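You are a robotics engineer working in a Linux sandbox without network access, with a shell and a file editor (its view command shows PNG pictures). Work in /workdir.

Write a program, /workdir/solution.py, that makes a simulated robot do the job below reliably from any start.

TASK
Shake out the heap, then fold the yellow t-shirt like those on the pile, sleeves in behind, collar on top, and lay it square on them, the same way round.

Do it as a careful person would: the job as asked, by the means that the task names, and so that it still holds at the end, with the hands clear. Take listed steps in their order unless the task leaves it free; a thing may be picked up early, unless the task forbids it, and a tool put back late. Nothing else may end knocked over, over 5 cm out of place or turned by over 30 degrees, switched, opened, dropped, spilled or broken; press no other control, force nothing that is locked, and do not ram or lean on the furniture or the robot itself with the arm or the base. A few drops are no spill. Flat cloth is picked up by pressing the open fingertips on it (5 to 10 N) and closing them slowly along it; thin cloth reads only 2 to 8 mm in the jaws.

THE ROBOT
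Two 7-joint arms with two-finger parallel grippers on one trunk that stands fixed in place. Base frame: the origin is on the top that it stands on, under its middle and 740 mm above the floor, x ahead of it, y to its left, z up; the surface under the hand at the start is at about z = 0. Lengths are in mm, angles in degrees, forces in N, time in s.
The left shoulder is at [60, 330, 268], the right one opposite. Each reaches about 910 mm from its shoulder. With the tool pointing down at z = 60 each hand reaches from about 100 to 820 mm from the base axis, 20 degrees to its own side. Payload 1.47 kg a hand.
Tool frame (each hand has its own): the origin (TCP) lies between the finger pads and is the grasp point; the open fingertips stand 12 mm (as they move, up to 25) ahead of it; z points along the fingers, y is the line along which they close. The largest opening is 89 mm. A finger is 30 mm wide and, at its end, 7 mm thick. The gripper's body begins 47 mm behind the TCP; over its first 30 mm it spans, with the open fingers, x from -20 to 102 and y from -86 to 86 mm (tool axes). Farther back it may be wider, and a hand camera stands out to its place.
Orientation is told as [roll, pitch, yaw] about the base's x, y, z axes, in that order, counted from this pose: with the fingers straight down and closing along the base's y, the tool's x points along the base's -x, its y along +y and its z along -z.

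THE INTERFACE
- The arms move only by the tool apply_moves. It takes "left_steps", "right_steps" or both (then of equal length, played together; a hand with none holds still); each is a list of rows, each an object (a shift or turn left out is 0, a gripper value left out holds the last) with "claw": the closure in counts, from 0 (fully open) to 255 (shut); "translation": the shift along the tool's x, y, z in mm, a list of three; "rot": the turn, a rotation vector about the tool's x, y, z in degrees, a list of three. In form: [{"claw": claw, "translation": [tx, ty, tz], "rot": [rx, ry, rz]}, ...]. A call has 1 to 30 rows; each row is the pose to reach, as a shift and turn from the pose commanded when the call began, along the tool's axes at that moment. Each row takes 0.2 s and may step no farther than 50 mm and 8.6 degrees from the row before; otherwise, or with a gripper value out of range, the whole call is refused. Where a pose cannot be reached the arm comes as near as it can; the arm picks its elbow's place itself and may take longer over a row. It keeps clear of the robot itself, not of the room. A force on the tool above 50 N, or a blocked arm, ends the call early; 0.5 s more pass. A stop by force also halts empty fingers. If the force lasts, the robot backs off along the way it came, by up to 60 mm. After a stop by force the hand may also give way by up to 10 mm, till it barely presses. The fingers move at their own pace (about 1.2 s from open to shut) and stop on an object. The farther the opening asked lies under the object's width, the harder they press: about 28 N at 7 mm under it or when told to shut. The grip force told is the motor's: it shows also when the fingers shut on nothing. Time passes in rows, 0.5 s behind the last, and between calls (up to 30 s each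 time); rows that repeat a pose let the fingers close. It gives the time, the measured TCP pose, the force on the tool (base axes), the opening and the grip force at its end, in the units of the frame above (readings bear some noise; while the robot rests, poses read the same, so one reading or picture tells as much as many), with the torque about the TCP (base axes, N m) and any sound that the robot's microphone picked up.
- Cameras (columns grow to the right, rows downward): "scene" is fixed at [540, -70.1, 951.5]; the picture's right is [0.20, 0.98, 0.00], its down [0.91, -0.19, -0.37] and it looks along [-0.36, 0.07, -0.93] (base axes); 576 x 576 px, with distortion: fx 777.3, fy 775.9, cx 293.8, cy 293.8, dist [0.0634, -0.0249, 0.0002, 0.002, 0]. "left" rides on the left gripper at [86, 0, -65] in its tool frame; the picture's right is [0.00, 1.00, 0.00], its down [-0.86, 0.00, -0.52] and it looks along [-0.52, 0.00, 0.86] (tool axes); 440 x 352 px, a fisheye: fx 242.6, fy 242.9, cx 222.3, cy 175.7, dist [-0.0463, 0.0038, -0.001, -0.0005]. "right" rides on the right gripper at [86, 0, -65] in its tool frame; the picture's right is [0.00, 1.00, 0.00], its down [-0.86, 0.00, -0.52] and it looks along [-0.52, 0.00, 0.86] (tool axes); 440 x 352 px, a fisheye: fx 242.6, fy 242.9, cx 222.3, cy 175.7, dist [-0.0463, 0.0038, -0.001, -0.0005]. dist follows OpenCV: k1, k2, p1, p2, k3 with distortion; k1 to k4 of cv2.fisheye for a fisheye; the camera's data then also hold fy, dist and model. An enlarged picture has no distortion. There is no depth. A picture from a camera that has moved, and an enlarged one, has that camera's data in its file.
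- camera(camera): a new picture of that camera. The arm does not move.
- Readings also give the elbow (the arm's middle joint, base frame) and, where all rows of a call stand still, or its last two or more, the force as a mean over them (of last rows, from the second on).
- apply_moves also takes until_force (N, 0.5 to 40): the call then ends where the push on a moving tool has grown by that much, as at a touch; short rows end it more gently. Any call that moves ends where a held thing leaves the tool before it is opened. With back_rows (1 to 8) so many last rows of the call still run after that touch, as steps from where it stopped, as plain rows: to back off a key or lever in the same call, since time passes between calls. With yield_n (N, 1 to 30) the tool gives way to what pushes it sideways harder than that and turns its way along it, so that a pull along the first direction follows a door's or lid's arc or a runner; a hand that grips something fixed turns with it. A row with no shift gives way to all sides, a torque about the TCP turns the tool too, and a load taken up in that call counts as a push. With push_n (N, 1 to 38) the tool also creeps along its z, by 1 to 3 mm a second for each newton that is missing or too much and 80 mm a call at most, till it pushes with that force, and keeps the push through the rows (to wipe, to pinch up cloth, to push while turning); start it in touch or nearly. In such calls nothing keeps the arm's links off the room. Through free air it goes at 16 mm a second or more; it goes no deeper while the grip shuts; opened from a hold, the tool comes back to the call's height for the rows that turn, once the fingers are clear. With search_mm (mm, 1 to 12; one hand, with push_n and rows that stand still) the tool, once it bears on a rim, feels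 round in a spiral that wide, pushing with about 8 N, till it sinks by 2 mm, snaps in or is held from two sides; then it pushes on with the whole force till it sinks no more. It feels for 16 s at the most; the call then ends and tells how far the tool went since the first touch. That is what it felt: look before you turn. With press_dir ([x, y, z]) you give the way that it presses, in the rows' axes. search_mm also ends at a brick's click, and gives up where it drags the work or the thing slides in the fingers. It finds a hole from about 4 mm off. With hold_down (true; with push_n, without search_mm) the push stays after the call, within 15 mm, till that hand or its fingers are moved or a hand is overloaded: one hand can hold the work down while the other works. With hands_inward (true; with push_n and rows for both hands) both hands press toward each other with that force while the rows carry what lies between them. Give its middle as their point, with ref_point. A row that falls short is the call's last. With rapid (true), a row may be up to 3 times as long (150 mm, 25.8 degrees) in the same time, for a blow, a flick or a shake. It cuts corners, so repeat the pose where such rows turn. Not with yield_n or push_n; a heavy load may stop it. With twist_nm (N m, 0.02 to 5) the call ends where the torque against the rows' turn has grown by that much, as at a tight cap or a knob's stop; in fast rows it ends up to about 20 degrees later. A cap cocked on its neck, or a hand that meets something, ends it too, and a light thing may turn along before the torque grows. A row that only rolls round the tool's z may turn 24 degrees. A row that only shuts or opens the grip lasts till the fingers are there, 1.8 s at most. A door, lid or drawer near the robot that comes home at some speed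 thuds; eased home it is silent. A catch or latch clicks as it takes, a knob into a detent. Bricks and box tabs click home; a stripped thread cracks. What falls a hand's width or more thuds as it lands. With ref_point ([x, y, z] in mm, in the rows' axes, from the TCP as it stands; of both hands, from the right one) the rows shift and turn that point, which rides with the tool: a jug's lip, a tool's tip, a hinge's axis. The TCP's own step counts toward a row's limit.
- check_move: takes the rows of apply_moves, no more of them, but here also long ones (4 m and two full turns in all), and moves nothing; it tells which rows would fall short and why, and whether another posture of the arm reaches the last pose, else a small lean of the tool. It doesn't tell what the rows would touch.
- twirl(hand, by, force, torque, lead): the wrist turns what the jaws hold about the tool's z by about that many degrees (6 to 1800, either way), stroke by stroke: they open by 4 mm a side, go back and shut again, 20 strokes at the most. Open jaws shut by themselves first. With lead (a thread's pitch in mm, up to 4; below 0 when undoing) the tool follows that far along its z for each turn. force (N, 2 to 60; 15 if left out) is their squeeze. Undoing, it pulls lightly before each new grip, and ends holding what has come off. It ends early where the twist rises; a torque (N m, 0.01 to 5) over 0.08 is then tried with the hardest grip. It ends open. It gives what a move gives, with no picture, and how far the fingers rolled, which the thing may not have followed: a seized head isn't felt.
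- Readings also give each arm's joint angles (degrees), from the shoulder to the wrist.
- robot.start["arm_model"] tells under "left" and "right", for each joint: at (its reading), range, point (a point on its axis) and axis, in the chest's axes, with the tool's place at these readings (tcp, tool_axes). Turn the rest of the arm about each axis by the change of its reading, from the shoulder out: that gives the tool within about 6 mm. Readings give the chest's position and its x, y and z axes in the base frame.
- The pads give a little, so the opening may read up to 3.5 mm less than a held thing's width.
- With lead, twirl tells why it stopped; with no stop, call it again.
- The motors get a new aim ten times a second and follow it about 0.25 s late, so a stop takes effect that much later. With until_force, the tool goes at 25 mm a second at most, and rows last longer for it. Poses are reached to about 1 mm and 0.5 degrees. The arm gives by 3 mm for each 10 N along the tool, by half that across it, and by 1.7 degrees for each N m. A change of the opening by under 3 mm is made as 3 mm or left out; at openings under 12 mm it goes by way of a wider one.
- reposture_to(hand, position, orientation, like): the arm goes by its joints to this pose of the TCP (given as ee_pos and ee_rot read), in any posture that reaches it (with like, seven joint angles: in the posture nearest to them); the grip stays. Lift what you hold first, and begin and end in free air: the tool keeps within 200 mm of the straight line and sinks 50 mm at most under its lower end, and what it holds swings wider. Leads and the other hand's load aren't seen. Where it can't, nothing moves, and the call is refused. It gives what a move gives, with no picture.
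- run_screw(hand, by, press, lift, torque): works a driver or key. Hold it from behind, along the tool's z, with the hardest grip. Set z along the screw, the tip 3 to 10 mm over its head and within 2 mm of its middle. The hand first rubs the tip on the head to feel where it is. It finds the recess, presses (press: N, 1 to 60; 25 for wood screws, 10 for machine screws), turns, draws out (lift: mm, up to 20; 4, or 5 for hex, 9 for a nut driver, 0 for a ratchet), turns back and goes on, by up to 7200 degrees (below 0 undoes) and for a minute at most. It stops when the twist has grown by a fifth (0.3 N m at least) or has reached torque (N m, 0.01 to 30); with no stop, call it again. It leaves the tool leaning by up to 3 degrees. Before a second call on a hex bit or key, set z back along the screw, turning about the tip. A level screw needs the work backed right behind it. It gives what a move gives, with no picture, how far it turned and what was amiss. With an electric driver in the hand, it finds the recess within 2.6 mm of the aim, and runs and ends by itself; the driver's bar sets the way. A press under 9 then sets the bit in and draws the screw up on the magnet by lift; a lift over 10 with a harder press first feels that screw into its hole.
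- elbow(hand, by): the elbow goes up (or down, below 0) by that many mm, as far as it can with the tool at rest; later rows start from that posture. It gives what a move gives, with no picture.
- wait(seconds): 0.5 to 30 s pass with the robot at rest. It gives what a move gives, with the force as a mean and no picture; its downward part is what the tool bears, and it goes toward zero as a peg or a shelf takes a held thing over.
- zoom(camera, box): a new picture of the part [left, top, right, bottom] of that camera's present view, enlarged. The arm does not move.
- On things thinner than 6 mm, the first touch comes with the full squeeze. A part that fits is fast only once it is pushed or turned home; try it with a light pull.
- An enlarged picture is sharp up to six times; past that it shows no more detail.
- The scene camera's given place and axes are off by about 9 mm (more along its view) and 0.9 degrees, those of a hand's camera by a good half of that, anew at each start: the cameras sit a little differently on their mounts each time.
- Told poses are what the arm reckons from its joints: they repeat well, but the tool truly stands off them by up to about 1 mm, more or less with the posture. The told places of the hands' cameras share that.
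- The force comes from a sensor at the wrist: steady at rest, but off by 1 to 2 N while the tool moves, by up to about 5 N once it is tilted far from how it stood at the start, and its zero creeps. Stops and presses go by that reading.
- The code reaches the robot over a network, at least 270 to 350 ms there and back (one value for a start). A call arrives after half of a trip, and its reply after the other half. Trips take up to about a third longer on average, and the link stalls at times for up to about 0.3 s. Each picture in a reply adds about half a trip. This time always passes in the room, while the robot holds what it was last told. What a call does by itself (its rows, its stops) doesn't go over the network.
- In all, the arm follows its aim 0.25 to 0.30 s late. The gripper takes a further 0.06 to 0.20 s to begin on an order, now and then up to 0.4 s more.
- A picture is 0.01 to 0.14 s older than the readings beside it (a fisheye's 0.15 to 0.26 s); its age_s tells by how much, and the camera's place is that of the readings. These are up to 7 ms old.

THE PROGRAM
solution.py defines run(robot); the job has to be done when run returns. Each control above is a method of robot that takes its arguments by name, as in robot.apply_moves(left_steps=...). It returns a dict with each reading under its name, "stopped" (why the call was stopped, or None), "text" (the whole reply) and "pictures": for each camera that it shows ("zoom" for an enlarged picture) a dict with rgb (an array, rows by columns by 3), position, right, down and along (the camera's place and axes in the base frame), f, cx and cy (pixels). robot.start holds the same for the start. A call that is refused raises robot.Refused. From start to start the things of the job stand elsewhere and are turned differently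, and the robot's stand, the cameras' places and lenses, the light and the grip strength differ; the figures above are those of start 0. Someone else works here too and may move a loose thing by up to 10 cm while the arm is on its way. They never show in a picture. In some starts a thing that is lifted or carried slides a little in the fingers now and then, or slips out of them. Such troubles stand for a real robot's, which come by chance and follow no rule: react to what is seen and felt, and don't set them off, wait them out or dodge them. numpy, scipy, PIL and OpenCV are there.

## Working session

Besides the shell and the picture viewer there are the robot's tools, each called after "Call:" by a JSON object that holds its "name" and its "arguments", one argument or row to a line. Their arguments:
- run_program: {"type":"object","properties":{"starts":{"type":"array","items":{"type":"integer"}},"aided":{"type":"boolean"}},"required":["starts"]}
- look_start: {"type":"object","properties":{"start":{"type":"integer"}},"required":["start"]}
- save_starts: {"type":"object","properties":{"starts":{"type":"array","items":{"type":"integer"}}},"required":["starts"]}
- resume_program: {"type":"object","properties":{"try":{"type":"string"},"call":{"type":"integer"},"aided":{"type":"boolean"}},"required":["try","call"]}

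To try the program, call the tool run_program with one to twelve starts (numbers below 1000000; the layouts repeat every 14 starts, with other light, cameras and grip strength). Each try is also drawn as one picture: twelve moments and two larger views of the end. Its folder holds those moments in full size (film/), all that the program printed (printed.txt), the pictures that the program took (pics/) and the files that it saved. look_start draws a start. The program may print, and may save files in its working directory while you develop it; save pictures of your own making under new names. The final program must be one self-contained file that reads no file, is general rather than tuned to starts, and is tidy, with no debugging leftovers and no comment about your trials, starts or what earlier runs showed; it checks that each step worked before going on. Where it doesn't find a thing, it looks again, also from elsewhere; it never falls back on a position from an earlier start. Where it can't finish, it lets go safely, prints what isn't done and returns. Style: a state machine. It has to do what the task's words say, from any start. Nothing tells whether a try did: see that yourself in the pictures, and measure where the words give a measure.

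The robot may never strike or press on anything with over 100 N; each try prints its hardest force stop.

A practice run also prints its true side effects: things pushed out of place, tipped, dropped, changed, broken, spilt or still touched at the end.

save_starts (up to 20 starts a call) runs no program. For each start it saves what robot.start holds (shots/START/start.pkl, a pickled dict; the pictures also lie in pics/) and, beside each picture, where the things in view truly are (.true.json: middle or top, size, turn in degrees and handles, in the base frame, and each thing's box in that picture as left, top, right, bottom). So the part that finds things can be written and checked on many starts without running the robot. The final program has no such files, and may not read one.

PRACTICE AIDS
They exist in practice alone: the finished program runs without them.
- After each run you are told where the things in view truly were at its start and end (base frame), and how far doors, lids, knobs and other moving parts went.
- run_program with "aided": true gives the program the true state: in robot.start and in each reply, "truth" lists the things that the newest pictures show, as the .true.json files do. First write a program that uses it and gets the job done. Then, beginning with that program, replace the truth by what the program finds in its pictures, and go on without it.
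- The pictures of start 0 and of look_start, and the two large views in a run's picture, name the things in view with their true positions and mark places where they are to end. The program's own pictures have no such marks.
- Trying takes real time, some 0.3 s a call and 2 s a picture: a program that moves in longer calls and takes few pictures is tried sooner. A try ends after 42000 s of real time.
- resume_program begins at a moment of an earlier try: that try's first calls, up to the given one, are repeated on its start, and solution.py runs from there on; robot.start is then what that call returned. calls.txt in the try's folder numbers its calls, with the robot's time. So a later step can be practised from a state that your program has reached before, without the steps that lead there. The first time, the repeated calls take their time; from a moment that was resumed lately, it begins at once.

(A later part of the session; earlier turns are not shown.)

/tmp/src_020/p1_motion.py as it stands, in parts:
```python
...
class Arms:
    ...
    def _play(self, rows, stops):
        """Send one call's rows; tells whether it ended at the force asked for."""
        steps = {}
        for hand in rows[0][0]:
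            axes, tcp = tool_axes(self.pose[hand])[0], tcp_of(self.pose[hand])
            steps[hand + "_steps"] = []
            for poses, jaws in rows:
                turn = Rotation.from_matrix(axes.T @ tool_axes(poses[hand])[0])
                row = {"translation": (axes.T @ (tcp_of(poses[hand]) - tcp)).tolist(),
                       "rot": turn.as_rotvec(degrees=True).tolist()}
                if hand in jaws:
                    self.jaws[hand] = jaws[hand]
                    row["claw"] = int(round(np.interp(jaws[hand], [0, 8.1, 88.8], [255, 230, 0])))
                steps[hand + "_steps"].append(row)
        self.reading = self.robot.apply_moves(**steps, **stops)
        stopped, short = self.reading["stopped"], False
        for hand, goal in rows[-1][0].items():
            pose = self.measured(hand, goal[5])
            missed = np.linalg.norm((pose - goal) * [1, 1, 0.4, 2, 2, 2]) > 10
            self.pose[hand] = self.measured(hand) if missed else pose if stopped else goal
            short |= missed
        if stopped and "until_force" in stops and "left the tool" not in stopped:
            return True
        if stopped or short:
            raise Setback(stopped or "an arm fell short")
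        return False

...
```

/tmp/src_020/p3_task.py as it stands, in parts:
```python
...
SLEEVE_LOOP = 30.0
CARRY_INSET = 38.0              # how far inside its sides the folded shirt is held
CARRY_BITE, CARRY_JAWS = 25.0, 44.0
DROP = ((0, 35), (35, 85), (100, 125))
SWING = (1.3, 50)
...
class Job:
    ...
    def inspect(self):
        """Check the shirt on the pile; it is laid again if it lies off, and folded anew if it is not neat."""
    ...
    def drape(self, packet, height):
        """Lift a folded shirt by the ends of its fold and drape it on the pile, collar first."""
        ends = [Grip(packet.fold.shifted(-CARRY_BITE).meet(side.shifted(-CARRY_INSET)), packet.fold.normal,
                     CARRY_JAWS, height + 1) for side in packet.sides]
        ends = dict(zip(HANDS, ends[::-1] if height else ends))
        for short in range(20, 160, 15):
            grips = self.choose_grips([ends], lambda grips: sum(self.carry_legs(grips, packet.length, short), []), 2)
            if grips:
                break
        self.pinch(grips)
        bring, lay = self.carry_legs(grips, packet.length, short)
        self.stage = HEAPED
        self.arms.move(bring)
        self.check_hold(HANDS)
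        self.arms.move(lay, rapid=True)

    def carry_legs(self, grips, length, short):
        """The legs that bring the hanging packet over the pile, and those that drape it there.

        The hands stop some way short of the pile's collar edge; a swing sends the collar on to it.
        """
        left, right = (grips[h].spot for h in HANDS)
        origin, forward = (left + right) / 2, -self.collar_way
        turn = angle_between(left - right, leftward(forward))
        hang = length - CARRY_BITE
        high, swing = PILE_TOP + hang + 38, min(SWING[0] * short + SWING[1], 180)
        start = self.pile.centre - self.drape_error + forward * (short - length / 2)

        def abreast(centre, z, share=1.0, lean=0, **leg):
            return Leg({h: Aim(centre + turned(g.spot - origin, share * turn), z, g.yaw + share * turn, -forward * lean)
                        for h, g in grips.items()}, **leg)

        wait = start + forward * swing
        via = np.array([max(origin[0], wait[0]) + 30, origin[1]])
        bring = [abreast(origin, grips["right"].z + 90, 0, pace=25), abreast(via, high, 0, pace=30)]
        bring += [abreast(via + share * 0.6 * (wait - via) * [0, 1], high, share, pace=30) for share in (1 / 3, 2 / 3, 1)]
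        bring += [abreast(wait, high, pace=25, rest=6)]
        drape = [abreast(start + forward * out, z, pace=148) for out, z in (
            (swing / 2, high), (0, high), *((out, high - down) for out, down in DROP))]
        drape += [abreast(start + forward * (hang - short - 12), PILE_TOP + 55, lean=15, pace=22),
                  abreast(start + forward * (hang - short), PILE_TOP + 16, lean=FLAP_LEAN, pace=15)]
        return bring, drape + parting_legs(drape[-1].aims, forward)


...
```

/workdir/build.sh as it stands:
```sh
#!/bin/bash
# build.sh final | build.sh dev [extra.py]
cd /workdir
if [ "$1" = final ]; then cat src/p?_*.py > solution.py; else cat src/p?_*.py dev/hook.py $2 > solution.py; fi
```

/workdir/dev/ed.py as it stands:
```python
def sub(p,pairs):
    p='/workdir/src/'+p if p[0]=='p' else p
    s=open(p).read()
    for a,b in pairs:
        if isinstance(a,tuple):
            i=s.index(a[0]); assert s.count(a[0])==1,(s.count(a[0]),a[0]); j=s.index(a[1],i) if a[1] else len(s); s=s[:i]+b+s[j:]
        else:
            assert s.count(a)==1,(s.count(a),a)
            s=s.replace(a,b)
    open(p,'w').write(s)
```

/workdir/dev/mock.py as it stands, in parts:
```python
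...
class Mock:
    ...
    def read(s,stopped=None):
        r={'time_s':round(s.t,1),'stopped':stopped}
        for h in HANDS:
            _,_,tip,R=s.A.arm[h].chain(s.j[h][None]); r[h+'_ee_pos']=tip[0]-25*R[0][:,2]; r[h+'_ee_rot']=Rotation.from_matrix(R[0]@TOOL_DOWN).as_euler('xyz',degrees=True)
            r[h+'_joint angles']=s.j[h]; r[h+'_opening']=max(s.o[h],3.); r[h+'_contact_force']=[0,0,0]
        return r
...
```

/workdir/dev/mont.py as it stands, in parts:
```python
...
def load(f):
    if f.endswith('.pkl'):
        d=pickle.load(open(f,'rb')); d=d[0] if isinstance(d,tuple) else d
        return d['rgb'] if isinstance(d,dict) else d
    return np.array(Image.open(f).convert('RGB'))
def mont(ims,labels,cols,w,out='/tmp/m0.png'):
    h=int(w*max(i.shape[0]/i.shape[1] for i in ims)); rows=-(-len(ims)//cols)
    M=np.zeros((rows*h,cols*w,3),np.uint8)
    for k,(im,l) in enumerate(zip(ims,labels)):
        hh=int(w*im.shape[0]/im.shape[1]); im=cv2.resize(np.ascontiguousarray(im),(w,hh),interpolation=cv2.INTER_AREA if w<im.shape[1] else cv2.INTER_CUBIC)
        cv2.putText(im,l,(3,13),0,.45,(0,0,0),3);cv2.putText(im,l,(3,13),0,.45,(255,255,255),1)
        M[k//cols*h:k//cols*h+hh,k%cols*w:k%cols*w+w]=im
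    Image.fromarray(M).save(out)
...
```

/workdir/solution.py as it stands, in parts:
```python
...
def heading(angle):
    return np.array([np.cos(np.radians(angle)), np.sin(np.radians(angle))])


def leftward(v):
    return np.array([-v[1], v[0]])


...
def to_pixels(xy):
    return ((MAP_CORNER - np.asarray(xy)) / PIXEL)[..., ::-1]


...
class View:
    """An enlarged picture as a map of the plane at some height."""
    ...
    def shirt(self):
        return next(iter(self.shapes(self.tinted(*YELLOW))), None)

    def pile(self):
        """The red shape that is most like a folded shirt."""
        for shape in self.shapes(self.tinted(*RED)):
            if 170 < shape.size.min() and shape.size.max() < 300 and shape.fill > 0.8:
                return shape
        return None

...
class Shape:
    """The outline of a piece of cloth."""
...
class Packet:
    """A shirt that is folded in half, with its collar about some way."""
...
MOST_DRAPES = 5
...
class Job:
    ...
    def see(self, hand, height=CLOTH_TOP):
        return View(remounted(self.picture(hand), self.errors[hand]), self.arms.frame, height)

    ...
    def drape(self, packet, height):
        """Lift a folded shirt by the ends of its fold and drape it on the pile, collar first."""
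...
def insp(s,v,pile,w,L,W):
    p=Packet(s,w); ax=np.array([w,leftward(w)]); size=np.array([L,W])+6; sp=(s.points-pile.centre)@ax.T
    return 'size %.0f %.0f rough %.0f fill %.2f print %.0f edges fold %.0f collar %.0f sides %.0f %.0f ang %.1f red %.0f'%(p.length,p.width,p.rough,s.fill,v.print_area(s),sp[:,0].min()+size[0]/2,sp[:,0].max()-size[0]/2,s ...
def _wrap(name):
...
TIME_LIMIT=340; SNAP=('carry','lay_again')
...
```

View /tmp/m0.png

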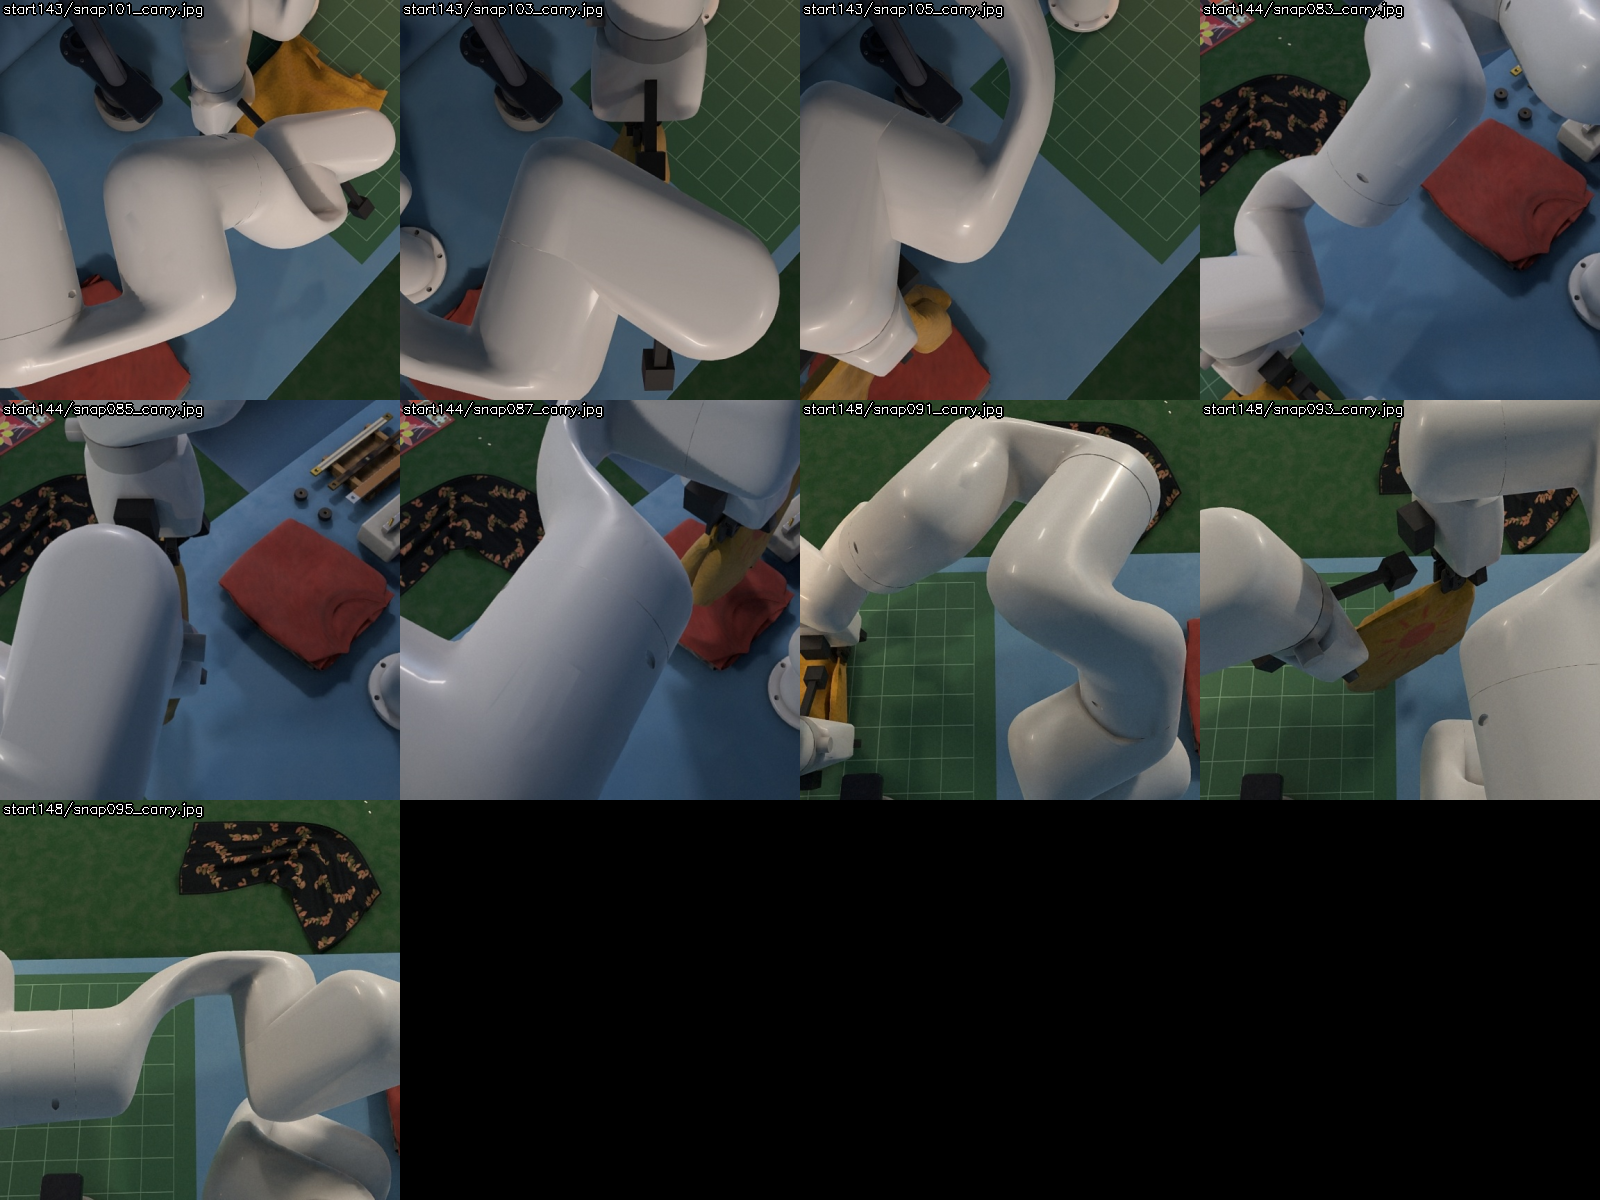

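```bash
cd /workdir; python3 - <<'E'
import sys,glob,cv2,pickle,numpy as np; sys.path.insert(0,'/workdir/dev'); from mont import mont
ims=[];n=[]
for r in ('016_start128','016_start135','019_start135','020_start143','020_start144','020_start148'):
    f=sorted(glob.glob(f'runs/{r}/v*inspect.pkl'))[-1]; p=pickle.load(open(f,'rb')); T=p['truth']
    print(r,{k:v for k,v in T['yellow t-shirt'].items() if k not in('name','box','own_corners')}); print('    ',{k:v for k,v in T['folded red t-shirt'].items() if k not in('name','box')})
    ims.append(cv2.resize(p['pic']['rgb'][110:330,110:330],(500,500),interpolation=cv2.INTER_CUBIC)); n.append(r)
mont(ims,n,3,500)
E
```

```text
016_start128 {'centre': [290.0, -436.0, 57.0], 'corners': [[386.0, -341.0, 79.0], [168.0, -343.0, 45.0], [167.0, -535.0, 52.0], [395.0, -522.0, 65.0]], 'top_z': 85.0, 'lies_open': 0.26, 'neck': [161.0, -435.0, 39.0]}
     {'centre': [281.0, -434.0, 31.0], 'size': [215.0, 244.0, 21.0], 'yaw': 89.0, 'tilt': 0, 'foot_top_z': [21.0, 41.0]}
016_start135 {'centre': [293.0, -438.0, 55.0], 'corners': [[398.0, -341.0, 70.0], [172.0, -346.0, 51.0], [160.0, -532.0, 51.0], [399.0, -528.0, 68.0]], 'top_z': 83.0, 'lies_open': 0.28, 'neck': [158.0, -442.0, 40.0]}
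     {'centre': [279.0, -434.0, 31.0], 'size': [215.0, 244.0, 21.0], 'yaw': 91.0, 'tilt': 0, 'foot_top_z': [21.0, 41.0]}
019_start135 {'centre': [297.0, -442.0, 53.0], 'corners': [[409.0, -346.0, 64.0], [158.0, -360.0, 54.0], [165.0, -541.0, 51.0], [408.0, -533.0, 57.0]], 'top_z': 78.0, 'lies_open': 0.3, 'neck': [160.0, -450.0, 42.0]}
     {'centre': [279.0, -434.0, 31.0], 'size': [215.0, 244.0, 21.0], 'yaw': 91.0, 'tilt': 0, 'foot_top_z': [21.0, 41.0]}
020_start143 {'centre': [294.0, -331.0, 52.0], 'corners': [[388.0, -223.0, 54.0], [177.0, -223.0, 23.0], [185.0, -442.0, 49.0], [405.0, -430.0, 68.0]], 'top_z': 81.0, 'lies_open': 0.31, 'neck': [178.0, -357.0, 45.0]}
     {'centre': [281.0, -334.0, 31.0], 'size': [215.0, 244.0, 21.0], 'yaw': 89.0, 'tilt': 0, 'foot_top_z': [21.0, 41.0]}
020_start144 {'centre': [299.0, -336.0, 55.0], 'corners': [[392.0, -226.0, 55.0], [178.0, -248.0, 52.0], [187.0, -444.0, 47.0], [407.0, -419.0, 65.0]], 'top_z': 81.0, 'lies_open': 0.26, 'neck': [180.0, -347.0, 46.0]}
     {'centre': [285.0, -330.0, 31.0], 'size': [215.0, 244.0, 21.0], 'yaw': 96.0, 'tilt': 0, 'foot_top_z': [21.0, 41.0]}
020_start148 {'centre': [213.0, -595.0, 57.0], 'corners': [[109.0, -488.0, 50.0], [94.0, -695.0, 63.0], [318.0, -679.0, 65.0], [312.0, -504.0, 76.0]], 'top_z': 85.0, 'lies_open': 0.28, 'neck': [91.0, -592.0, 43.0]}
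     {'centre': [198.0, -584.0, 31.0], 'size': [215.0, 244.0, 21.0], 'yaw': 89.0, 'tilt': 0, 'foot_top_z': [21.0, 41.0]}
```

View /tmp/m0.png

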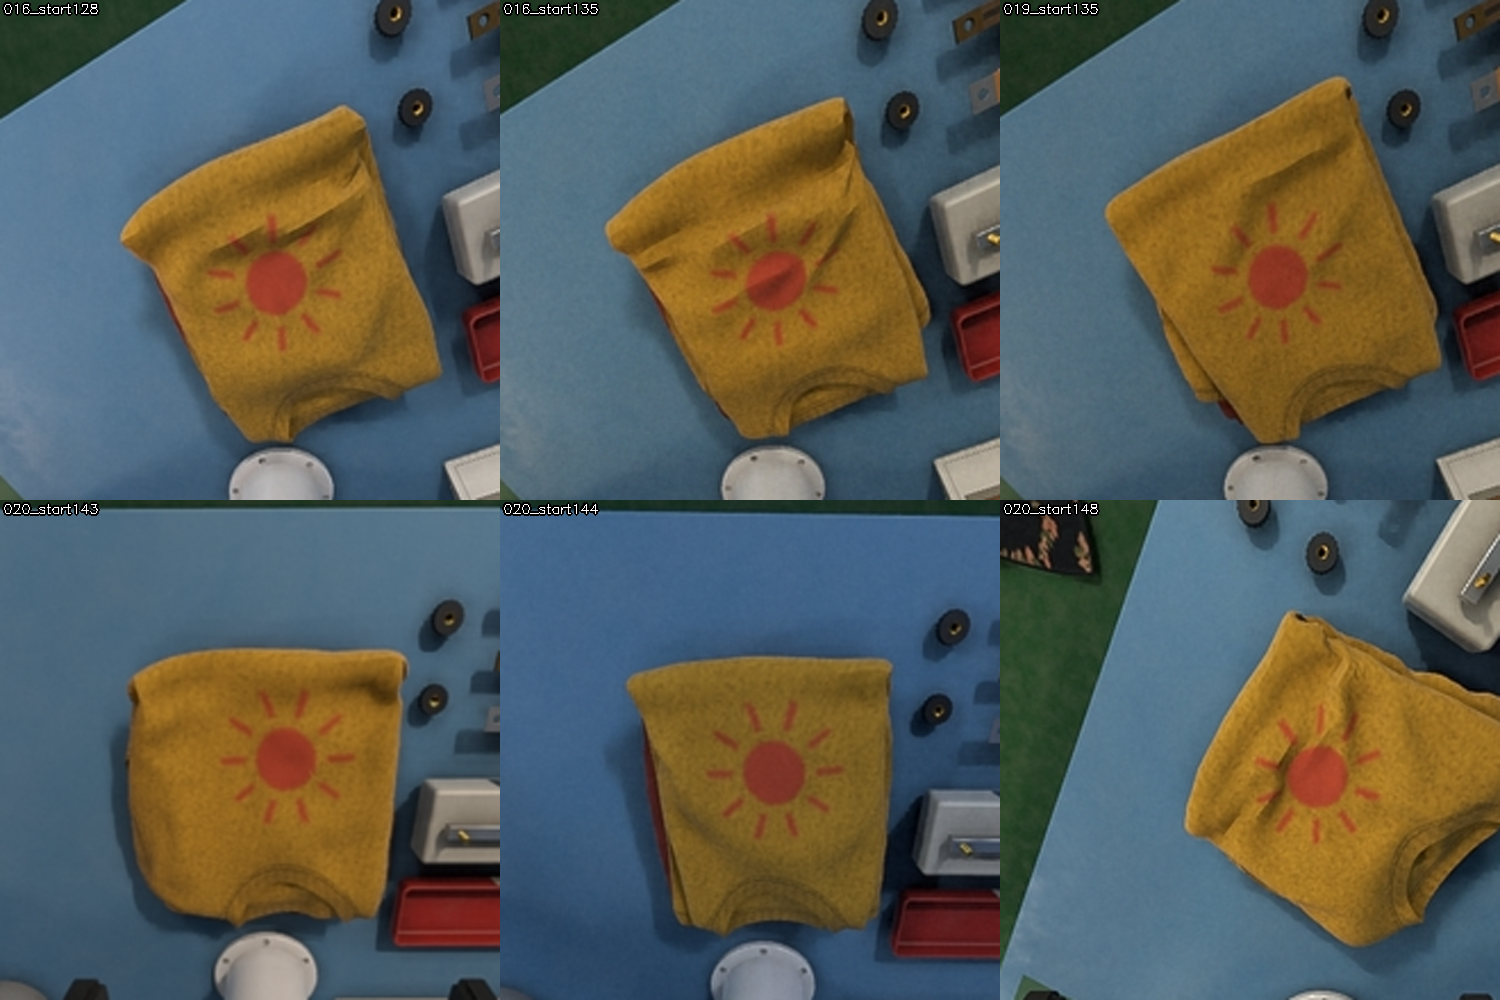

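```bash
cd /workdir; cat dev/xr1.py; grep -n 'pic v1[2-4]' runs/020_start143/log.txt | cut -c1-60; sed -n '92,99p' runs/020_start143/calls.txt | cut -c1-100; python3 - <<'E'
import sys; sys.path.insert(0,'dev')
from ed import sub
sub('src/p3_task.py',[
("CARRY_INSET = 38.0 ","CARRY_INSET = 32.0 "),
("CARRY_BITE, CARRY_JAWS = 25.0, 44.0\n","CARRY_BITE, CARRY_JAWS = 40.0, 64.0\nPULL = 15.0\n"),
("        hang = length - CARRY_BITE\n","        hang = length - CARRY_BITE + PULL\n"),
("PILE_TOP + hang + 38,","PILE_TOP + hang - PULL + 38,"),
("forward * (short - length / 2)","forward * (short - length / 2 - PULL)"),
])
E
```

```text
RESUME='/workdir/runs/016_start135/v10_assess.pkl'; TIME_LIMIT=0; STAGE_FREE=4
_i=Job.inspect
def _insp(self):
    r=_i(self); side_view(self); return None
Job.inspect=_insp
CARRY_BITE=25.; CARRY_JAWS=44.; CARRY_INSET=40.; SNAP=('carry',); SPLIT=('carry',)
216:   #95 pic v12_assess ([[258, 318, 4], [176, 306, 7], [1
221:   #97 pic v13_carry ([[258, 318, 4], [176, 306, 7], [18
224:   #99 pic v14_carry ([[258, 318, 4], [176, 306, 7], [18
92 332.7 s apply_moves
93 338.5 s apply_moves
94 340.7 s reposture_to
95 341.1 s zoom
96 345.2 s apply_moves
97 345.6 s zoom
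98 349.7 s apply_moves
99 350.1 s zoom
```

```bash
cd /workdir; cat > dev/xr2.py <<'E'
RESUME='/workdir/runs/020_start143/v14_carry.pkl'; TIME_LIMIT=0; STAGE_FREE=4; MOST_DRAPES=1; SNAP=('carry',)
def _carry(self):
    self.drape(Packet(self.see("left").shirt(), (0, 1)), 0); return self.inspect
Job.carry=_carry; _wrap('carry')
E
cat > dev/res.py <<'E'
"python3 dev/res.py RUNDIRS : last lines and close views of the inspect pictures"
import sys,glob,cv2,pickle,numpy as np,subprocess; sys.path.insert(0,'/workdir/dev'); from mont import mont
exec(open('/workdir/solution.py').read())
ims=[];n=[]
for r in sys.argv[1:]:
  for f in sorted(glob.glob(f'{r}/v*inspect.pkl')):
    d=pickle.load(open(f,'rb')); T=d['truth'].get('yellow t-shirt'); m=d['mem']; v=View(d['pic'],d['frame'],52); s=v.shirt(); pile=Shape(m['pile'][:,None]); P=d['truth'].get('folded red t-shirt'); im=v.rgb.copy(); ip=lambda x:tuple(np.round(to_pixels(x)).astype(int).tolist())
    if s is None: continue
    extra=''
    if T and P:
        c=np.array(P['centre'][:2]); w=heading(P['yaw']); A=np.array([w,leftward(w)]); C=(np.array(T['corners'])[:,:2]-c)@A.T; o=(np.array(T['own_corners'])[:,:2]-c)@A.T
        extra='true box %s %s top %.0f hemsep %.0f neck %s'%(C.min(0).round()+[107,122],C.max(0).round()-[107,122],T['top_z'],np.linalg.norm(o[0]-o[1]),((np.array(T['neck'][:2])-c)@A.T).round())
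    print(r[-12:],insp(s,v,pile,m['collar_way'],m['length'],m['width']),extra)
    x,y=ip(pile.centre); ims.append(im[y-105:y+105,x-100:x+100]); n.append(r[-12:])
k=min(len(ims),5); mont([cv2.resize(i,None,fx=2,fy=2,interpolation=cv2.INTER_CUBIC) for i in ims],n,k,min(400,1600//k))
E
./build.sh dev dev/xr2.py
```

```text
(no output)
```

Call:
{"name": "resume_program", "arguments": {
  "try": "020_start143",
  "call": 98,
  "aided": true
}}

```text
start 143: the program ran to its end; ended at 379 s after 12 calls; force stops 0; side effects: none; picture: runs/021_start143/film.png
truly, at the start (base frame, mm): yellow t-shirt middle [359.0, -59.0, 30.0], its own corners (two of the hem, then the upper outer ends) [[440.0, -55.0, 2.0], [361.0, -28.0, 4.0], [345.0, 27.0, 1.0], [439.0, -127.0, 1.0]], the middle of its top edge [257.0, -65.0, 9.0], 18% lying open; folded red t-shirt middle [281.0, -333.0, 31.0], turned 89.0 degrees; folded grey t-shirt middle [284.0, -336.0, 10.0], turned 87.0 degrees; black thumb nut middle [372.0, -477.0, 7.0], turned 0.0 degrees; black thumb nut middle [432.0, -477.0, 7.0], turned 0.0 degrees
truly, at the end (base frame, mm): yellow t-shirt middle [227.0, 182.0, 12.0], its own corners (two of the hem, then the upper outer ends) [[260.0, 324.0, 2.0], [176.0, 312.0, 6.0], [183.0, 202.0, 5.0], [282.0, 177.0, 21.0]], the middle of its top edge [222.0, 288.0, 2.0], 27% lying open; black thumb nut middle [432.0, -477.0, 7.0], turned 0.0 degrees; folded red t-shirt middle [281.0, -334.0, 31.0], turned 89.0 degrees; black thumb nut middle [372.0, -477.0, 7.0], turned 0.0 degrees; folded grey t-shirt middle [284.0, -336.0, 10.0], turned 87.0 degrees; new element middle [446.0, -630.0, 19.0], turned 90.0 degrees; burnt element middle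 [402.0, -630.0, 19.0], turned 90.0 degrees
truly, parts that move: spare sealer arm turns from 0 (shut) to 115 (open) degrees: 115 at the start, 115 to 115 on the way, 115 at the end
```

```bash
cd /workdir; grep -E 'grips|apply|own|short|Error|!!' runs/021*/log.txt | cut -c1-150; python3 dev/res.py runs/020_start143 runs/021*
```

```text
   grips {'l': ([151.0, 98.0], 184), 'r': ([300.0, 109.0], 184)} 
   #2 t=358.4 [108] apply l [152, 102, 31] F[0, 20, 25] o15.7 r [302, 105, 29] F[-2, -26, 18] o22.0  
      own [[258, 313, 2], [176, 298, 6], [184, 189, 5], [286, 167, 21]] [222.0, 275.0, 2.0]
   !! move an arm fell short left joint 17 (4,173) leg 9 L[151, 98, 0, 0, 0, 184] R[300, 109, 0, -8, -1, 184] of 9 {'left': array([153.4,  98.7,   6.4
carry: an arm fell short
   #4 t=362.4 [178] apply l [147, 92, 122] F[0, 1, 0] o40.3 r [300, 111, 121] F[0, 0, 0] o40.9  
   !! move an arm fell short between 29 (18,17) leg 3 L[153, 99, 101, 8, 0, 189] R[300, 109, 95, -8, 0, 184] of 3 {'left': array([151.4,  91. ,  95.4,
let_go: an arm fell short
   #5 t=364.1 [180] apply l [147, 92, 122] F[0, 0, 0] o45.2 r [300, 111, 121] F[0, 0, 0] o45.5  
   #6 t=365.7 [185] apply l [150, 97, 225] F[0, 1, 0] o45.2 r [300, 111, 121] F[0, 0, 0] o45.5  
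   #7 t=367.4 [186] apply l [150, 96, 224] F[0, 1, 0] o45.2 r [300, 111, 226] F[0, 0, 0] o45.5  
   #10 t=376.4 [200] apply l [288, 30, 467] F[0, 0, 0] o88.7 r [479, -346, 355] F[-1, 0, 0] o88.7  
020_start143 size 245 239 rough 5 fill 0.89 print 1850 edges fold -2 collar -3 sides -15 8 ang -1.7 red 3 true box [-3. -4.] [  6. -16.] top 81 hemsep 166 neck [-25. 103.]
```

View /tmp/m0.png

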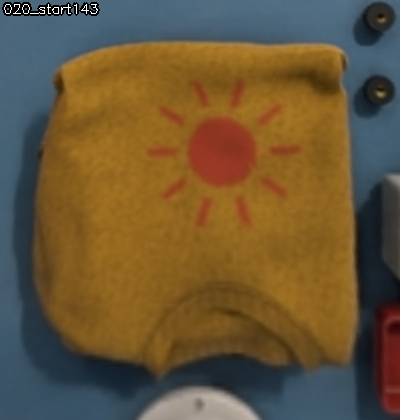

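```bash
cd /workdir; head -12 runs/021_start143/log.txt | cut -c1-600; ls runs/021_start143 runs/021_start143/film; python3 - <<'E'
import sys,glob,cv2; sys.path.insert(0,'/workdir/dev'); from mont import mont
fs=sorted(glob.glob('/workdir/runs/021_start143/snap*.jpg'))+sorted(glob.glob('/workdir/runs/021_start143/film/*'))[1:6]
mont([cv2.imread(f)[...,::-1].copy() for f in fs],[f[-16:] for f in fs],3,520)
E
```

```text
start 143 None
== carry
   #1 pic v01_carry ([[258, 318, 4], [176, 306, 7], [184, 195, 5], [282, 169, 21]], [223.0, 281.0, 2.0], 0.28, 38.0)
   grips {'l': ([151.0, 98.0], 184), 'r': ([300.0, 109.0], 184)} 
   #2 t=358.4 [108] apply l [152, 102, 31] F[0, 20, 25] o15.7 r [302, 105, 29] F[-2, -26, 18] o22.0  
      own [[258, 313, 2], [176, 298, 6], [184, 189, 5], [286, 167, 21]] [222.0, 275.0, 2.0]
   !! move an arm fell short left joint 17 (4,173) leg 9 L[151, 98, 0, 0, 0, 184] R[300, 109, 0, -8, -1, 184] of 9 {'left': array([153.4,  98.7,   6.4,   0.5,  -3.2, 188.9]), 'right': array([299.6, 108.6,   0.4,  -8. ,  -0.6, 184. ])} [array([ 59.2, -18.6,  12.9, 176.3,  14.1,  19.2,  67.8]), array([ 28.9,  28.6,  30.5, 119.5, -10.9,  38.6,  58.7])]
      plan worst 11 now 12 elbow err 19 14 lean [  0.  -3. 189.] [ -8.  -1. 184.]
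carry: an arm fell short
== let_go
   #4 t=362.4 [178] apply l [147, 92, 122] F[0, 1, 0] o40.3 r [300, 111, 121] F[0, 0, 0] o40.9  
   !! move an arm fell short between 29 (18,17) leg 3 L[153, 99, 101, 8, 0, 189] R[300, 109, 95, -8, 0, 184] of 3 {'left': array([151.4,  91. ,  95.4,   7.7,   2.3, 184. ]), 'right': array([299.6, 108.6,  95.4,  -8. ,   0. , 184. ])} [array([ 59.5, -37.6,  18.4, 167.4,   4. ,  49. ,  76.1]), array([ 28. ,  19.3,  33.3, 114. ,  -4.7,  54. ,  58.1])]
runs/021_start143:
calls.txt
film
film.png
log.txt
pics
printed.txt
snap003_carry.jpg
solution.py
v01_carry.pkl
v02_assess.pkl

runs/021_start143/film:
00_0s.png
01_20s.png
02_48s.png
03_70s.png
04_93s.png
05_116s.png
06_148s.png
07_177s.png
08_210s.png
09_260s.png
10_341s.png
11_379s.png
```

View /tmp/m0.png

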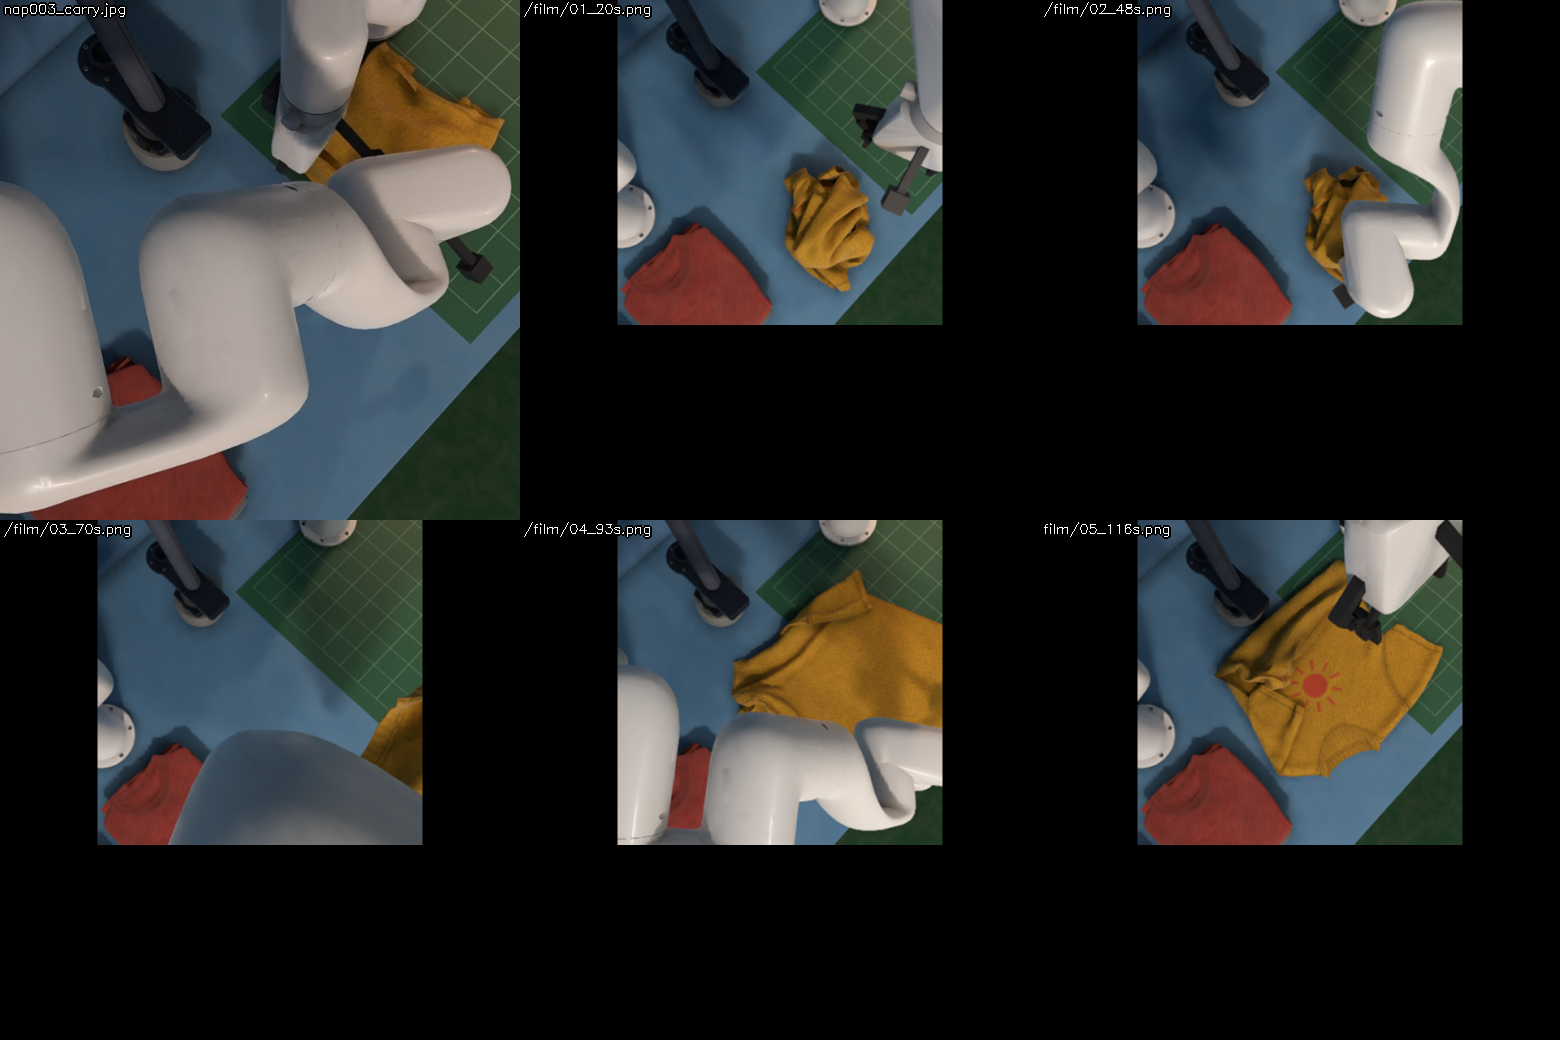

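```bash
cd /workdir; grep -l 'fell short\|SHORT' runs/*/log.txt | head -20; grep -h -A22 'SHORT' runs/020_start150/log.txt | cut -c1-330 | head -24; grep -rhoE '(fell|falls|fall) short[^|]{0,260}' runs/*/log.txt runs/*/printed.txt 2>/dev/null | cut -c1-260 | sort | uniq -c | sort -rn | head; grep -h -B1 '!! move an arm fell short' runs/0[01]*/log.txt | cut -c1-200 | head -20
```

```text
runs/014_start114/log.txt
runs/014_start116/log.txt
runs/014_start122/log.txt
runs/016_start133/log.txt
runs/016_start134/log.txt
runs/016_start137/log.txt
runs/020_start150/log.txt
runs/021_start143/log.txt
   #84 t=299.8 [4848] apply l [148, 250, 60] F[0, 1, 1] o40.0 r [312, 280, 66] F[0, 0, 0] o40.0 stopped in row 28 (left hand): the arm was blocked (arm near the robot's body); the commanded pose is now the  SHORT time_s: 299.8
left_ee_pos: [148.2, 250.0, 60.1]
left_ee_rot: [-35.4, -12.0, -171.9]
left_contact_force: [0.2, 1.0, 0.6]
left_moment: [-0.17, 0.01, 0.03]
left_opening: 40.0
left_grip_force: 0.1
left_joint angles: [55.3, -16.4, -1.0, 167.3, -7.7, 65.9, 64.2]
left_elbow: [41.9, 357.1, 564.0]
left hand 
   !! move stopped in row 28 (left hand): the arm was blocked (arm near the robot's body); the commanded pose is now the measured one left own -4 (22,1) leg 7 L[142, 289, 129, -24, 44, 184] R[303, 305, 129, -27, 12, 184] of 7 {'left': array([144.5, 262.4,  37.9, -15. ,  34. , 183.7]), 'right': array([305. , 279.9,  39.2, -21.8, 
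      plan worst -4 now 11 elbow err 17 5 lean [-15.  34. 184.] [-22.   7. 184.]
fold_in_half: stopped in row 28 (left hand): the arm was blocked (arm near the robot's body); the commanded pose is now the measured one
== let_go
   #85 t=302.0 [4889] apply l [148, 247, 153] F[0, 0, 0] o40.0 r [310, 280, 162] F[0, 0, -1] o40.0  
      plan worst 10 now 13 elbow err 4 3 lean [-15.  42. 184.] [-21.   7. 184.]
== assess
   #86 t=307.0 [4893] apply l [288, 29, 468] F[0, 0, 0] o88.4 r [479, -348, 355] F[0, 0, 0] o88.7  
      plan worst 19 now 117 elbow err 1 1 lean [ 15.   0. 180.] [  0.   0. 180.]
   #87 pic v11_assess ([[271, 321, 2], [175, 306, 10], [192, 191, 5], [281, 172, 20]], [225.0, 282.0, 2.0], 0.28, 39.0)
   shape 3 52261 [231.1 194.3] [224.2 259.2] fill 0.90 print 0 [0.3, 0.3, 0.32, 0.33]
   cross w 221 217 len 257 hemskew 4.5 taper 1.2 rough 2/2/4 beyond 2 ang 2.2 near 127 collar 100 line 160 errs [0, 5]
== take_edge
     15 fell short
      1 fell short worst 6 {'left': array([ 172.5, -119.9,  245.7,    6.3,   -0.1,   40.8]), 'right': array([ 475.1, -551.5,  330. ,    0. ,    0. ,  180. ])} [array([ 69.9,  -3.9,   8.8, 114.6,  -6. ,  68.2, -57.8]), array([-14.5,  -1.3, -12.9,  97.3,  -0.3,  83.8, -
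      1 fell short worst 21 {'left': array([102.1, 202.6, 126.1,  -7.8,  13.8, 270.2]), 'right': array([ 120.6, -205.9,  128.8,   -7.6,   -8.1,  269.7])} [array([ 38. , -61.9,  28.5, 168.1,  21.8,  87.7, 135.3]), array([ 46.1, -62.8,  12.8, 170.9,  12.1,  82.8, -42. ]
      1 fell short worst 20 {'left': array([ 92.6, 183.8, 126.8,  -6.7,   8.3, 270. ]), 'right': array([ 119.2, -185.2,  131.9,   -0.2,   -8. ,  270. ])} [array([ 41.5, -66.6,  28.2, 169.7,  25.8,  86.4, 137.3]), array([ 51. , -63.5,  19.5, 170.3,  13.6,  79.3, -35.3]
      1 fell short worst 19 {'left': array([ 171.7, -160.8,  159.2,    5.6,   -3.3,  140.6]), 'right': array([ 473., -544.,  330.,    0.,    0.,  180.])} [array([ 59.2,   5.6,  20.3, 119.1,  -8.8,  51.7,  45.8]), array([ -2.8,  -2. , -23. ,  97.9,  -1.1,  83.8, -26.2]
      1 fell short worst 18 {'left': array([152.3, 231.3,  23.5, -26.9, -16.8,  32.7]), 'right': array([ 473.9, -344. ,  330. ,    0. ,    0. ,  180. ])} [array([ 62.6, -88.4, -91.8, 173.6, -59.9,  89.1, -91.2]), array([ -8. , -11.3,   6. , 108. ,   0.8,  83.7,  -2.8]
      1 fell short right room 2 (0,0) leg 9 L[386, -150, 0, 0, 0, 50] R[154, -184, 0, -31, 25, 142] of 9 {'left': array([ 406. , -168.1,   23.3,   -0.2,    0.1,   50. ]), 'right': array([ 138.4, -205.2,   35.1,  -30.7,   23.6,  142.2])} [array([ 51.6,  38.5,   4.2,  9
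      1 fell short right room 2 (0,0) leg 9 L[384, -167, 0, 0, 0, 46] R[160, -186, 0, -31, 25, 142] of 9 {'left': array([ 400.4, -182.8,    5.1,   -0.1,    0.1,   46.4]), 'right': array([ 144.3, -205.8,   15.4,  -31.4,   24.4,  142.2])} [array([ 51. ,  41.6,   6. ,  9
      1 fell short right room 11 (0,0) leg 9 L[383, -167, 0, 0, 0, 46] R[162, -187, 0, -28, 22, 142] of 9 {'left': array([ 401.9, -184.5,    6.3,    0. ,   -0.1,   46.2]), 'right': array([ 147.2, -207. ,   15.1,  -28.1,   22.5,  141.5])} [array([ 51. ,  41.7,   6. ,  
      1 fell short right miss 30 (0,0) leg 9 L[154, -184, 0, 18, -16, 140] R[387, -150, 0, 8, 9, 229] of 9 {'left': array([ 154.6, -168.4,  162.3,    7.8,   -6.3,  146.1]), 'right': array([ 408.3, -192.8,  137.3,    9.3,   10.5,  222.9])} [array([ 61.8,   4. ,  20.4, 
left hand out o
   !! move an arm fell short right miss 25 (0,0) leg 9 L[180, -169, 0, 5, -6, 131] R[474, -523, 330, 0, 0, 180] of 9 {'left': array([ 180.2, -156.8,  156.5,    5.8,   -6.5,  137.7]), 'right': array([ 
--
   #63 t=205.2 [2051] apply l [244, 127, 109] F[0, 0, 1] o50.4 r [254, -91, 109] F[0, 0, 0] o50.8  
   !! move an arm fell short right miss 30 (0,0) leg 3 L[244, 128, 80, 0, 0, 119] R[244, -92, 80, 0, 0, 205] of 3 {'left': array([243.6, 128.5,  80. ,   0. ,   0. , 119.5]), 'right': array([252.9, -95
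--
left hand out of 
   !! move an arm fell short between 27 (20,0) leg 9 L[150, -187, 0, 22, -17, 142] R[386, -163, 0, 8, 8, 225] of 9 {'left': array([ 153.7, -167.1,  172.2,    5.9,   -4.8,  148.9]), 'right': array([ 40
--
left hand out
   !! move an arm fell short right miss 30 (0,0) leg 9 L[154, -184, 0, 18, -16, 140] R[387, -150, 0, 8, 9, 229] of 9 {'left': array([ 154.6, -168.4,  162.3,    7.8,   -6.3,  146.1]), 'right': array([ 
--
right_ee_pos: [
   !! move an arm fell short right room 2 (0,0) leg 9 L[386, -150, 0, 0, 0, 50] R[154, -184, 0, -31, 25, 142] of 9 {'left': array([ 406. , -168.1,   23.3,   -0.2,    0.1,   50. ]), 'right': array([ 13
--
right_ee_pos
   !! move an arm fell short right room 11 (0,0) leg 9 L[383, -167, 0, 0, 0, 46] R[162, -187, 0, -28, 22, 142] of 9 {'left': array([ 401.9, -184.5,    6.3,    0. ,   -0.1,   46.2]), 'right': array([ 1
--
right_ee_pos: [15
   !! move an arm fell short right room 2 (0,0) leg 9 L[384, -167, 0, 0, 0, 46] R[160, -186, 0, -31, 25, 142] of 9 {'left': array([ 400.4, -182.8,    5.1,   -0.1,    0.1,   46.4]), 'right': array([ 14
```

```bash
cd /workdir; grep -h -A14 'SHORT' runs/016_start133/log.txt | cut -c1-330 | head -16; sed -n '/== take_sleeve/,$p' runs/016_start137/log.txt | head -0; grep -h -A2 '!! move an arm fell short' runs/016_start13[347]/log.txt runs/014_start11[46]/log.txt| cut -c1-100 | head -5; grep -h -A6 '^take_edge: an arm fell short' runs/016_start13[347]/log.txt | cut -c1-160 | head -14
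```

```text
   #88 t=276.4 [4011] apply l [152, -164, 198] F[0, 0, 0] o50.5 r [402, -206, 165] F[0, 0, 0] o50.0  SHORT time_s: 276.4
left_ee_pos: [151.9, -164.3, 198.4]
left_ee_rot: [1.1, 7.5, 149.2]
left_contact_force: [0.1, 0.1, 0.5]
left_moment: [0.0, 0.0, -0.03]
left_opening: 50.5
left_grip_force: 0.1
left_joint angles: [54.7, 4.6, 27.3, 118.7, -9.2, 52.0, 56.3]
left_elbow: [81.0, 259.1, 556.0]
left hand out of 
   !! move an arm fell short between 27 (20,0) leg 9 L[150, -187, 0, 22, -17, 142] R[386, -163, 0, 8, 8, 225] of 9 {'left': array([ 153.7, -167.1,  172.2,    5.9,   -4.8,  148.9]), 'right': array([ 405.1, -203.3,  137.7,   10. ,   10. ,  219.4])} [array([ 54.7,   4.6,  27.3, 118.7,  -9.2,  52. ,  56.3]), array([ 11.8, -24.2,   5
      plan worst 2 now 17 elbow err 104 139 lean [  6.  -5. 149.] [ 10.  10. 219.]
take_edge: an arm fell short
== let_go
   #89 t=282.9 [4016] apply l [189, 110, 105] F[0, 0, 0] o50.5 r [191, -110, 105] F[0, 0, 0] o50.0  
   !! move an arm fell short between 27 (20,0) leg 9 L[150, -187, 0, 22, -17, 142] R[386, -163, 0, 8
      plan worst 2 now 17 elbow err 104 139 lean [  6.  -5. 149.] [ 10.  10. 219.]
take_edge: an arm fell short
--
   !! move an arm fell short right miss 30 (0,0) leg 9 L[154, -184, 0, 18, -16, 140] R[387, -150, 0,
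take_edge: an arm fell short
== let_go
   #89 t=282.9 [4016] apply l [189, 110, 105] F[0, 0, 0] o50.5 r [191, -110, 105] F[0, 0, 0] o50.0  
      plan worst 17 now 51 elbow err 6 1 lean [  0.   0. 149.] [  0.   0. 219.]
   #90 t=285.1 [4018] apply l [189, 110, 200] F[0, 0, 0] o40.5 r [190, -110, 200] F[0, 0, 0] o40.0  
      plan worst 30 now 30 elbow err 1 2 lean [  0.   0. 149.] [  0.   0. 219.]
== assess
--
take_edge: an arm fell short
== let_go
   #87 t=291.6 [3726] apply l [156, -164, 284] F[0, 0, 0] o40.9 r [409, -192, 257] F[0, 0, 0] o40.9  
      plan worst 17 now 34 elbow err 1 1 lean [  0.  -8. 146.] [  0.   0. 223.]
== assess
   #88 t=294.3 [3728] apply l [237, 11, 468] F[0, 0, 0] o88.9 r [424, -369, 355] F[-1, 0, 0] o88.9  
```

```bash
cd /workdir; python3 - <<'E'
import sys; sys.path.insert(0,'dev')
from ed import sub
sub('src/p1_motion.py',[
("""            missed = np.linalg.norm((pose - goal) * [1, 1, 0.4, 2, 2, 2]) > 10
""","""            give = 0.5 * np.linalg.norm(self.reading[hand + "_contact_force"])
            missed = np.linalg.norm((pose - goal) * [1, 1, 0.4, 2, 2, 2]) > 10 + give
""")])
sub('src/p3_task.py',[("CARRY_JAWS, height + 1)","CARRY_JAWS, height + CARRY_Z)"),("PULL = 15.0\n","PULL = 15.0\nCARRY_Z = 3.5\n")])
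E
./build.sh dev dev/xr2.py
```

```text
(no output)
```

Call:
{"name": "resume_program", "arguments": {
  "try": "020_start143",
  "call": 98,
  "aided": true
}}

```text
start 143: the program ran to its end; ended at 382 s after 10 calls; force stops 0; side effects: none; picture: runs/022_start143/film.png
truly, at the start (base frame, mm): yellow t-shirt middle [359.0, -59.0, 30.0], its own corners (two of the hem, then the upper outer ends) [[440.0, -55.0, 2.0], [361.0, -28.0, 4.0], [345.0, 27.0, 1.0], [439.0, -127.0, 1.0]], the middle of its top edge [257.0, -65.0, 9.0], 18% lying open; folded red t-shirt middle [281.0, -333.0, 31.0], turned 89.0 degrees; folded grey t-shirt middle [284.0, -336.0, 10.0], turned 87.0 degrees; black thumb nut middle [372.0, -477.0, 7.0], turned 0.0 degrees; black thumb nut middle [432.0, -477.0, 7.0], turned 0.0 degrees
truly, at the end (base frame, mm): yellow t-shirt middle [301.0, -343.0, 54.0], its own corners (two of the hem, then the upper outer ends) [[166.0, -406.0, 48.0], [182.0, -268.0, 53.0], [272.0, -288.0, 69.0], [302.0, -399.0, 51.0]], the middle of its top edge [179.0, -340.0, 48.0], 27% lying open; folded red t-shirt middle [281.0, -334.0, 31.0], turned 89.0 degrees; folded grey t-shirt middle [284.0, -336.0, 10.0], turned 87.0 degrees; black thumb nut middle [372.0, -477.0, 7.0], turned 0.0 degrees; black thumb nut middle [432.0, -477.0, 7.0], turned 0.0 degrees
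truly, parts that move: spare sealer arm turns from 0 (shut) to 115 (open) degrees: 115 at the start, 115 to 115 on the way, 115 at the end
```

```bash
cd /workdir; grep -E 'grips|apply|own|short|Error|!!' runs/022*/log.txt | cut -c1-150; python3 dev/res.py runs/020_start143 runs/022*
```

```text
   grips {'l': ([151.0, 98.0], 184), 'r': ([300.0, 109.0], 184)} 
   #2 t=358.5 [113] apply l [152, 102, 34] F[1, 20, 23] o8.5 r [302, 105, 32] F[-3, -26, 18] o8.5  
      own [[259, 315, 2], [176, 301, 6], [185, 191, 5], [285, 169, 21]] [223.0, 277.0, 2.0]
   #4 t=364.2 [214] apply l [229, 13, 315] F[17, 10, -7] o7.6 r [310, -110, 322] F[-16, -9, 6] o7.2  
      own [[317, -111, 71], [267, -11, 85], [240, -46, 186], [310, -102, 212]] [262.0, -80.0, 91.0]
   #6 t=369.9 [301] apply l [240, -254, 322] F[0, -1, -1] o7.6 r [248, -409, 319] F[0, 2, 0] o6.8  
      own [[249, -409, 68], [264, -290, 92], [222, -300, 187], [244, -402, 209]] [219.0, -345.0, 92.0]
   short 20
   #8 t=376.2 [404] apply l [408, -251, 176] F[0, 0, 0] o40.3 r [408, -405, 177] F[0, 1, 0] o40.0  
   #9 t=380.8 [408] apply l [470, 394, 355] F[0, 1, 0] o40.3 r [328, -331, 366] F[0, 0, 0] o88.7  
020_start143 size 245 239 rough 5 fill 0.89 print 1850 edges fold -2 collar -3 sides -15 8 ang -1.7 red 3 true box [-3. -4.] [  6. -16.] top 81 hemsep 166 neck [-25. 103.]
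022_start143 size 244 220 rough 7 fill 0.89 print 1717 edges fold -5 collar -1 sides 7 10 ang 2.3 red 3 true box [-8. -3.] [ -4. -19.] top 77 hemsep 139 neck [ -8. 102.]
```

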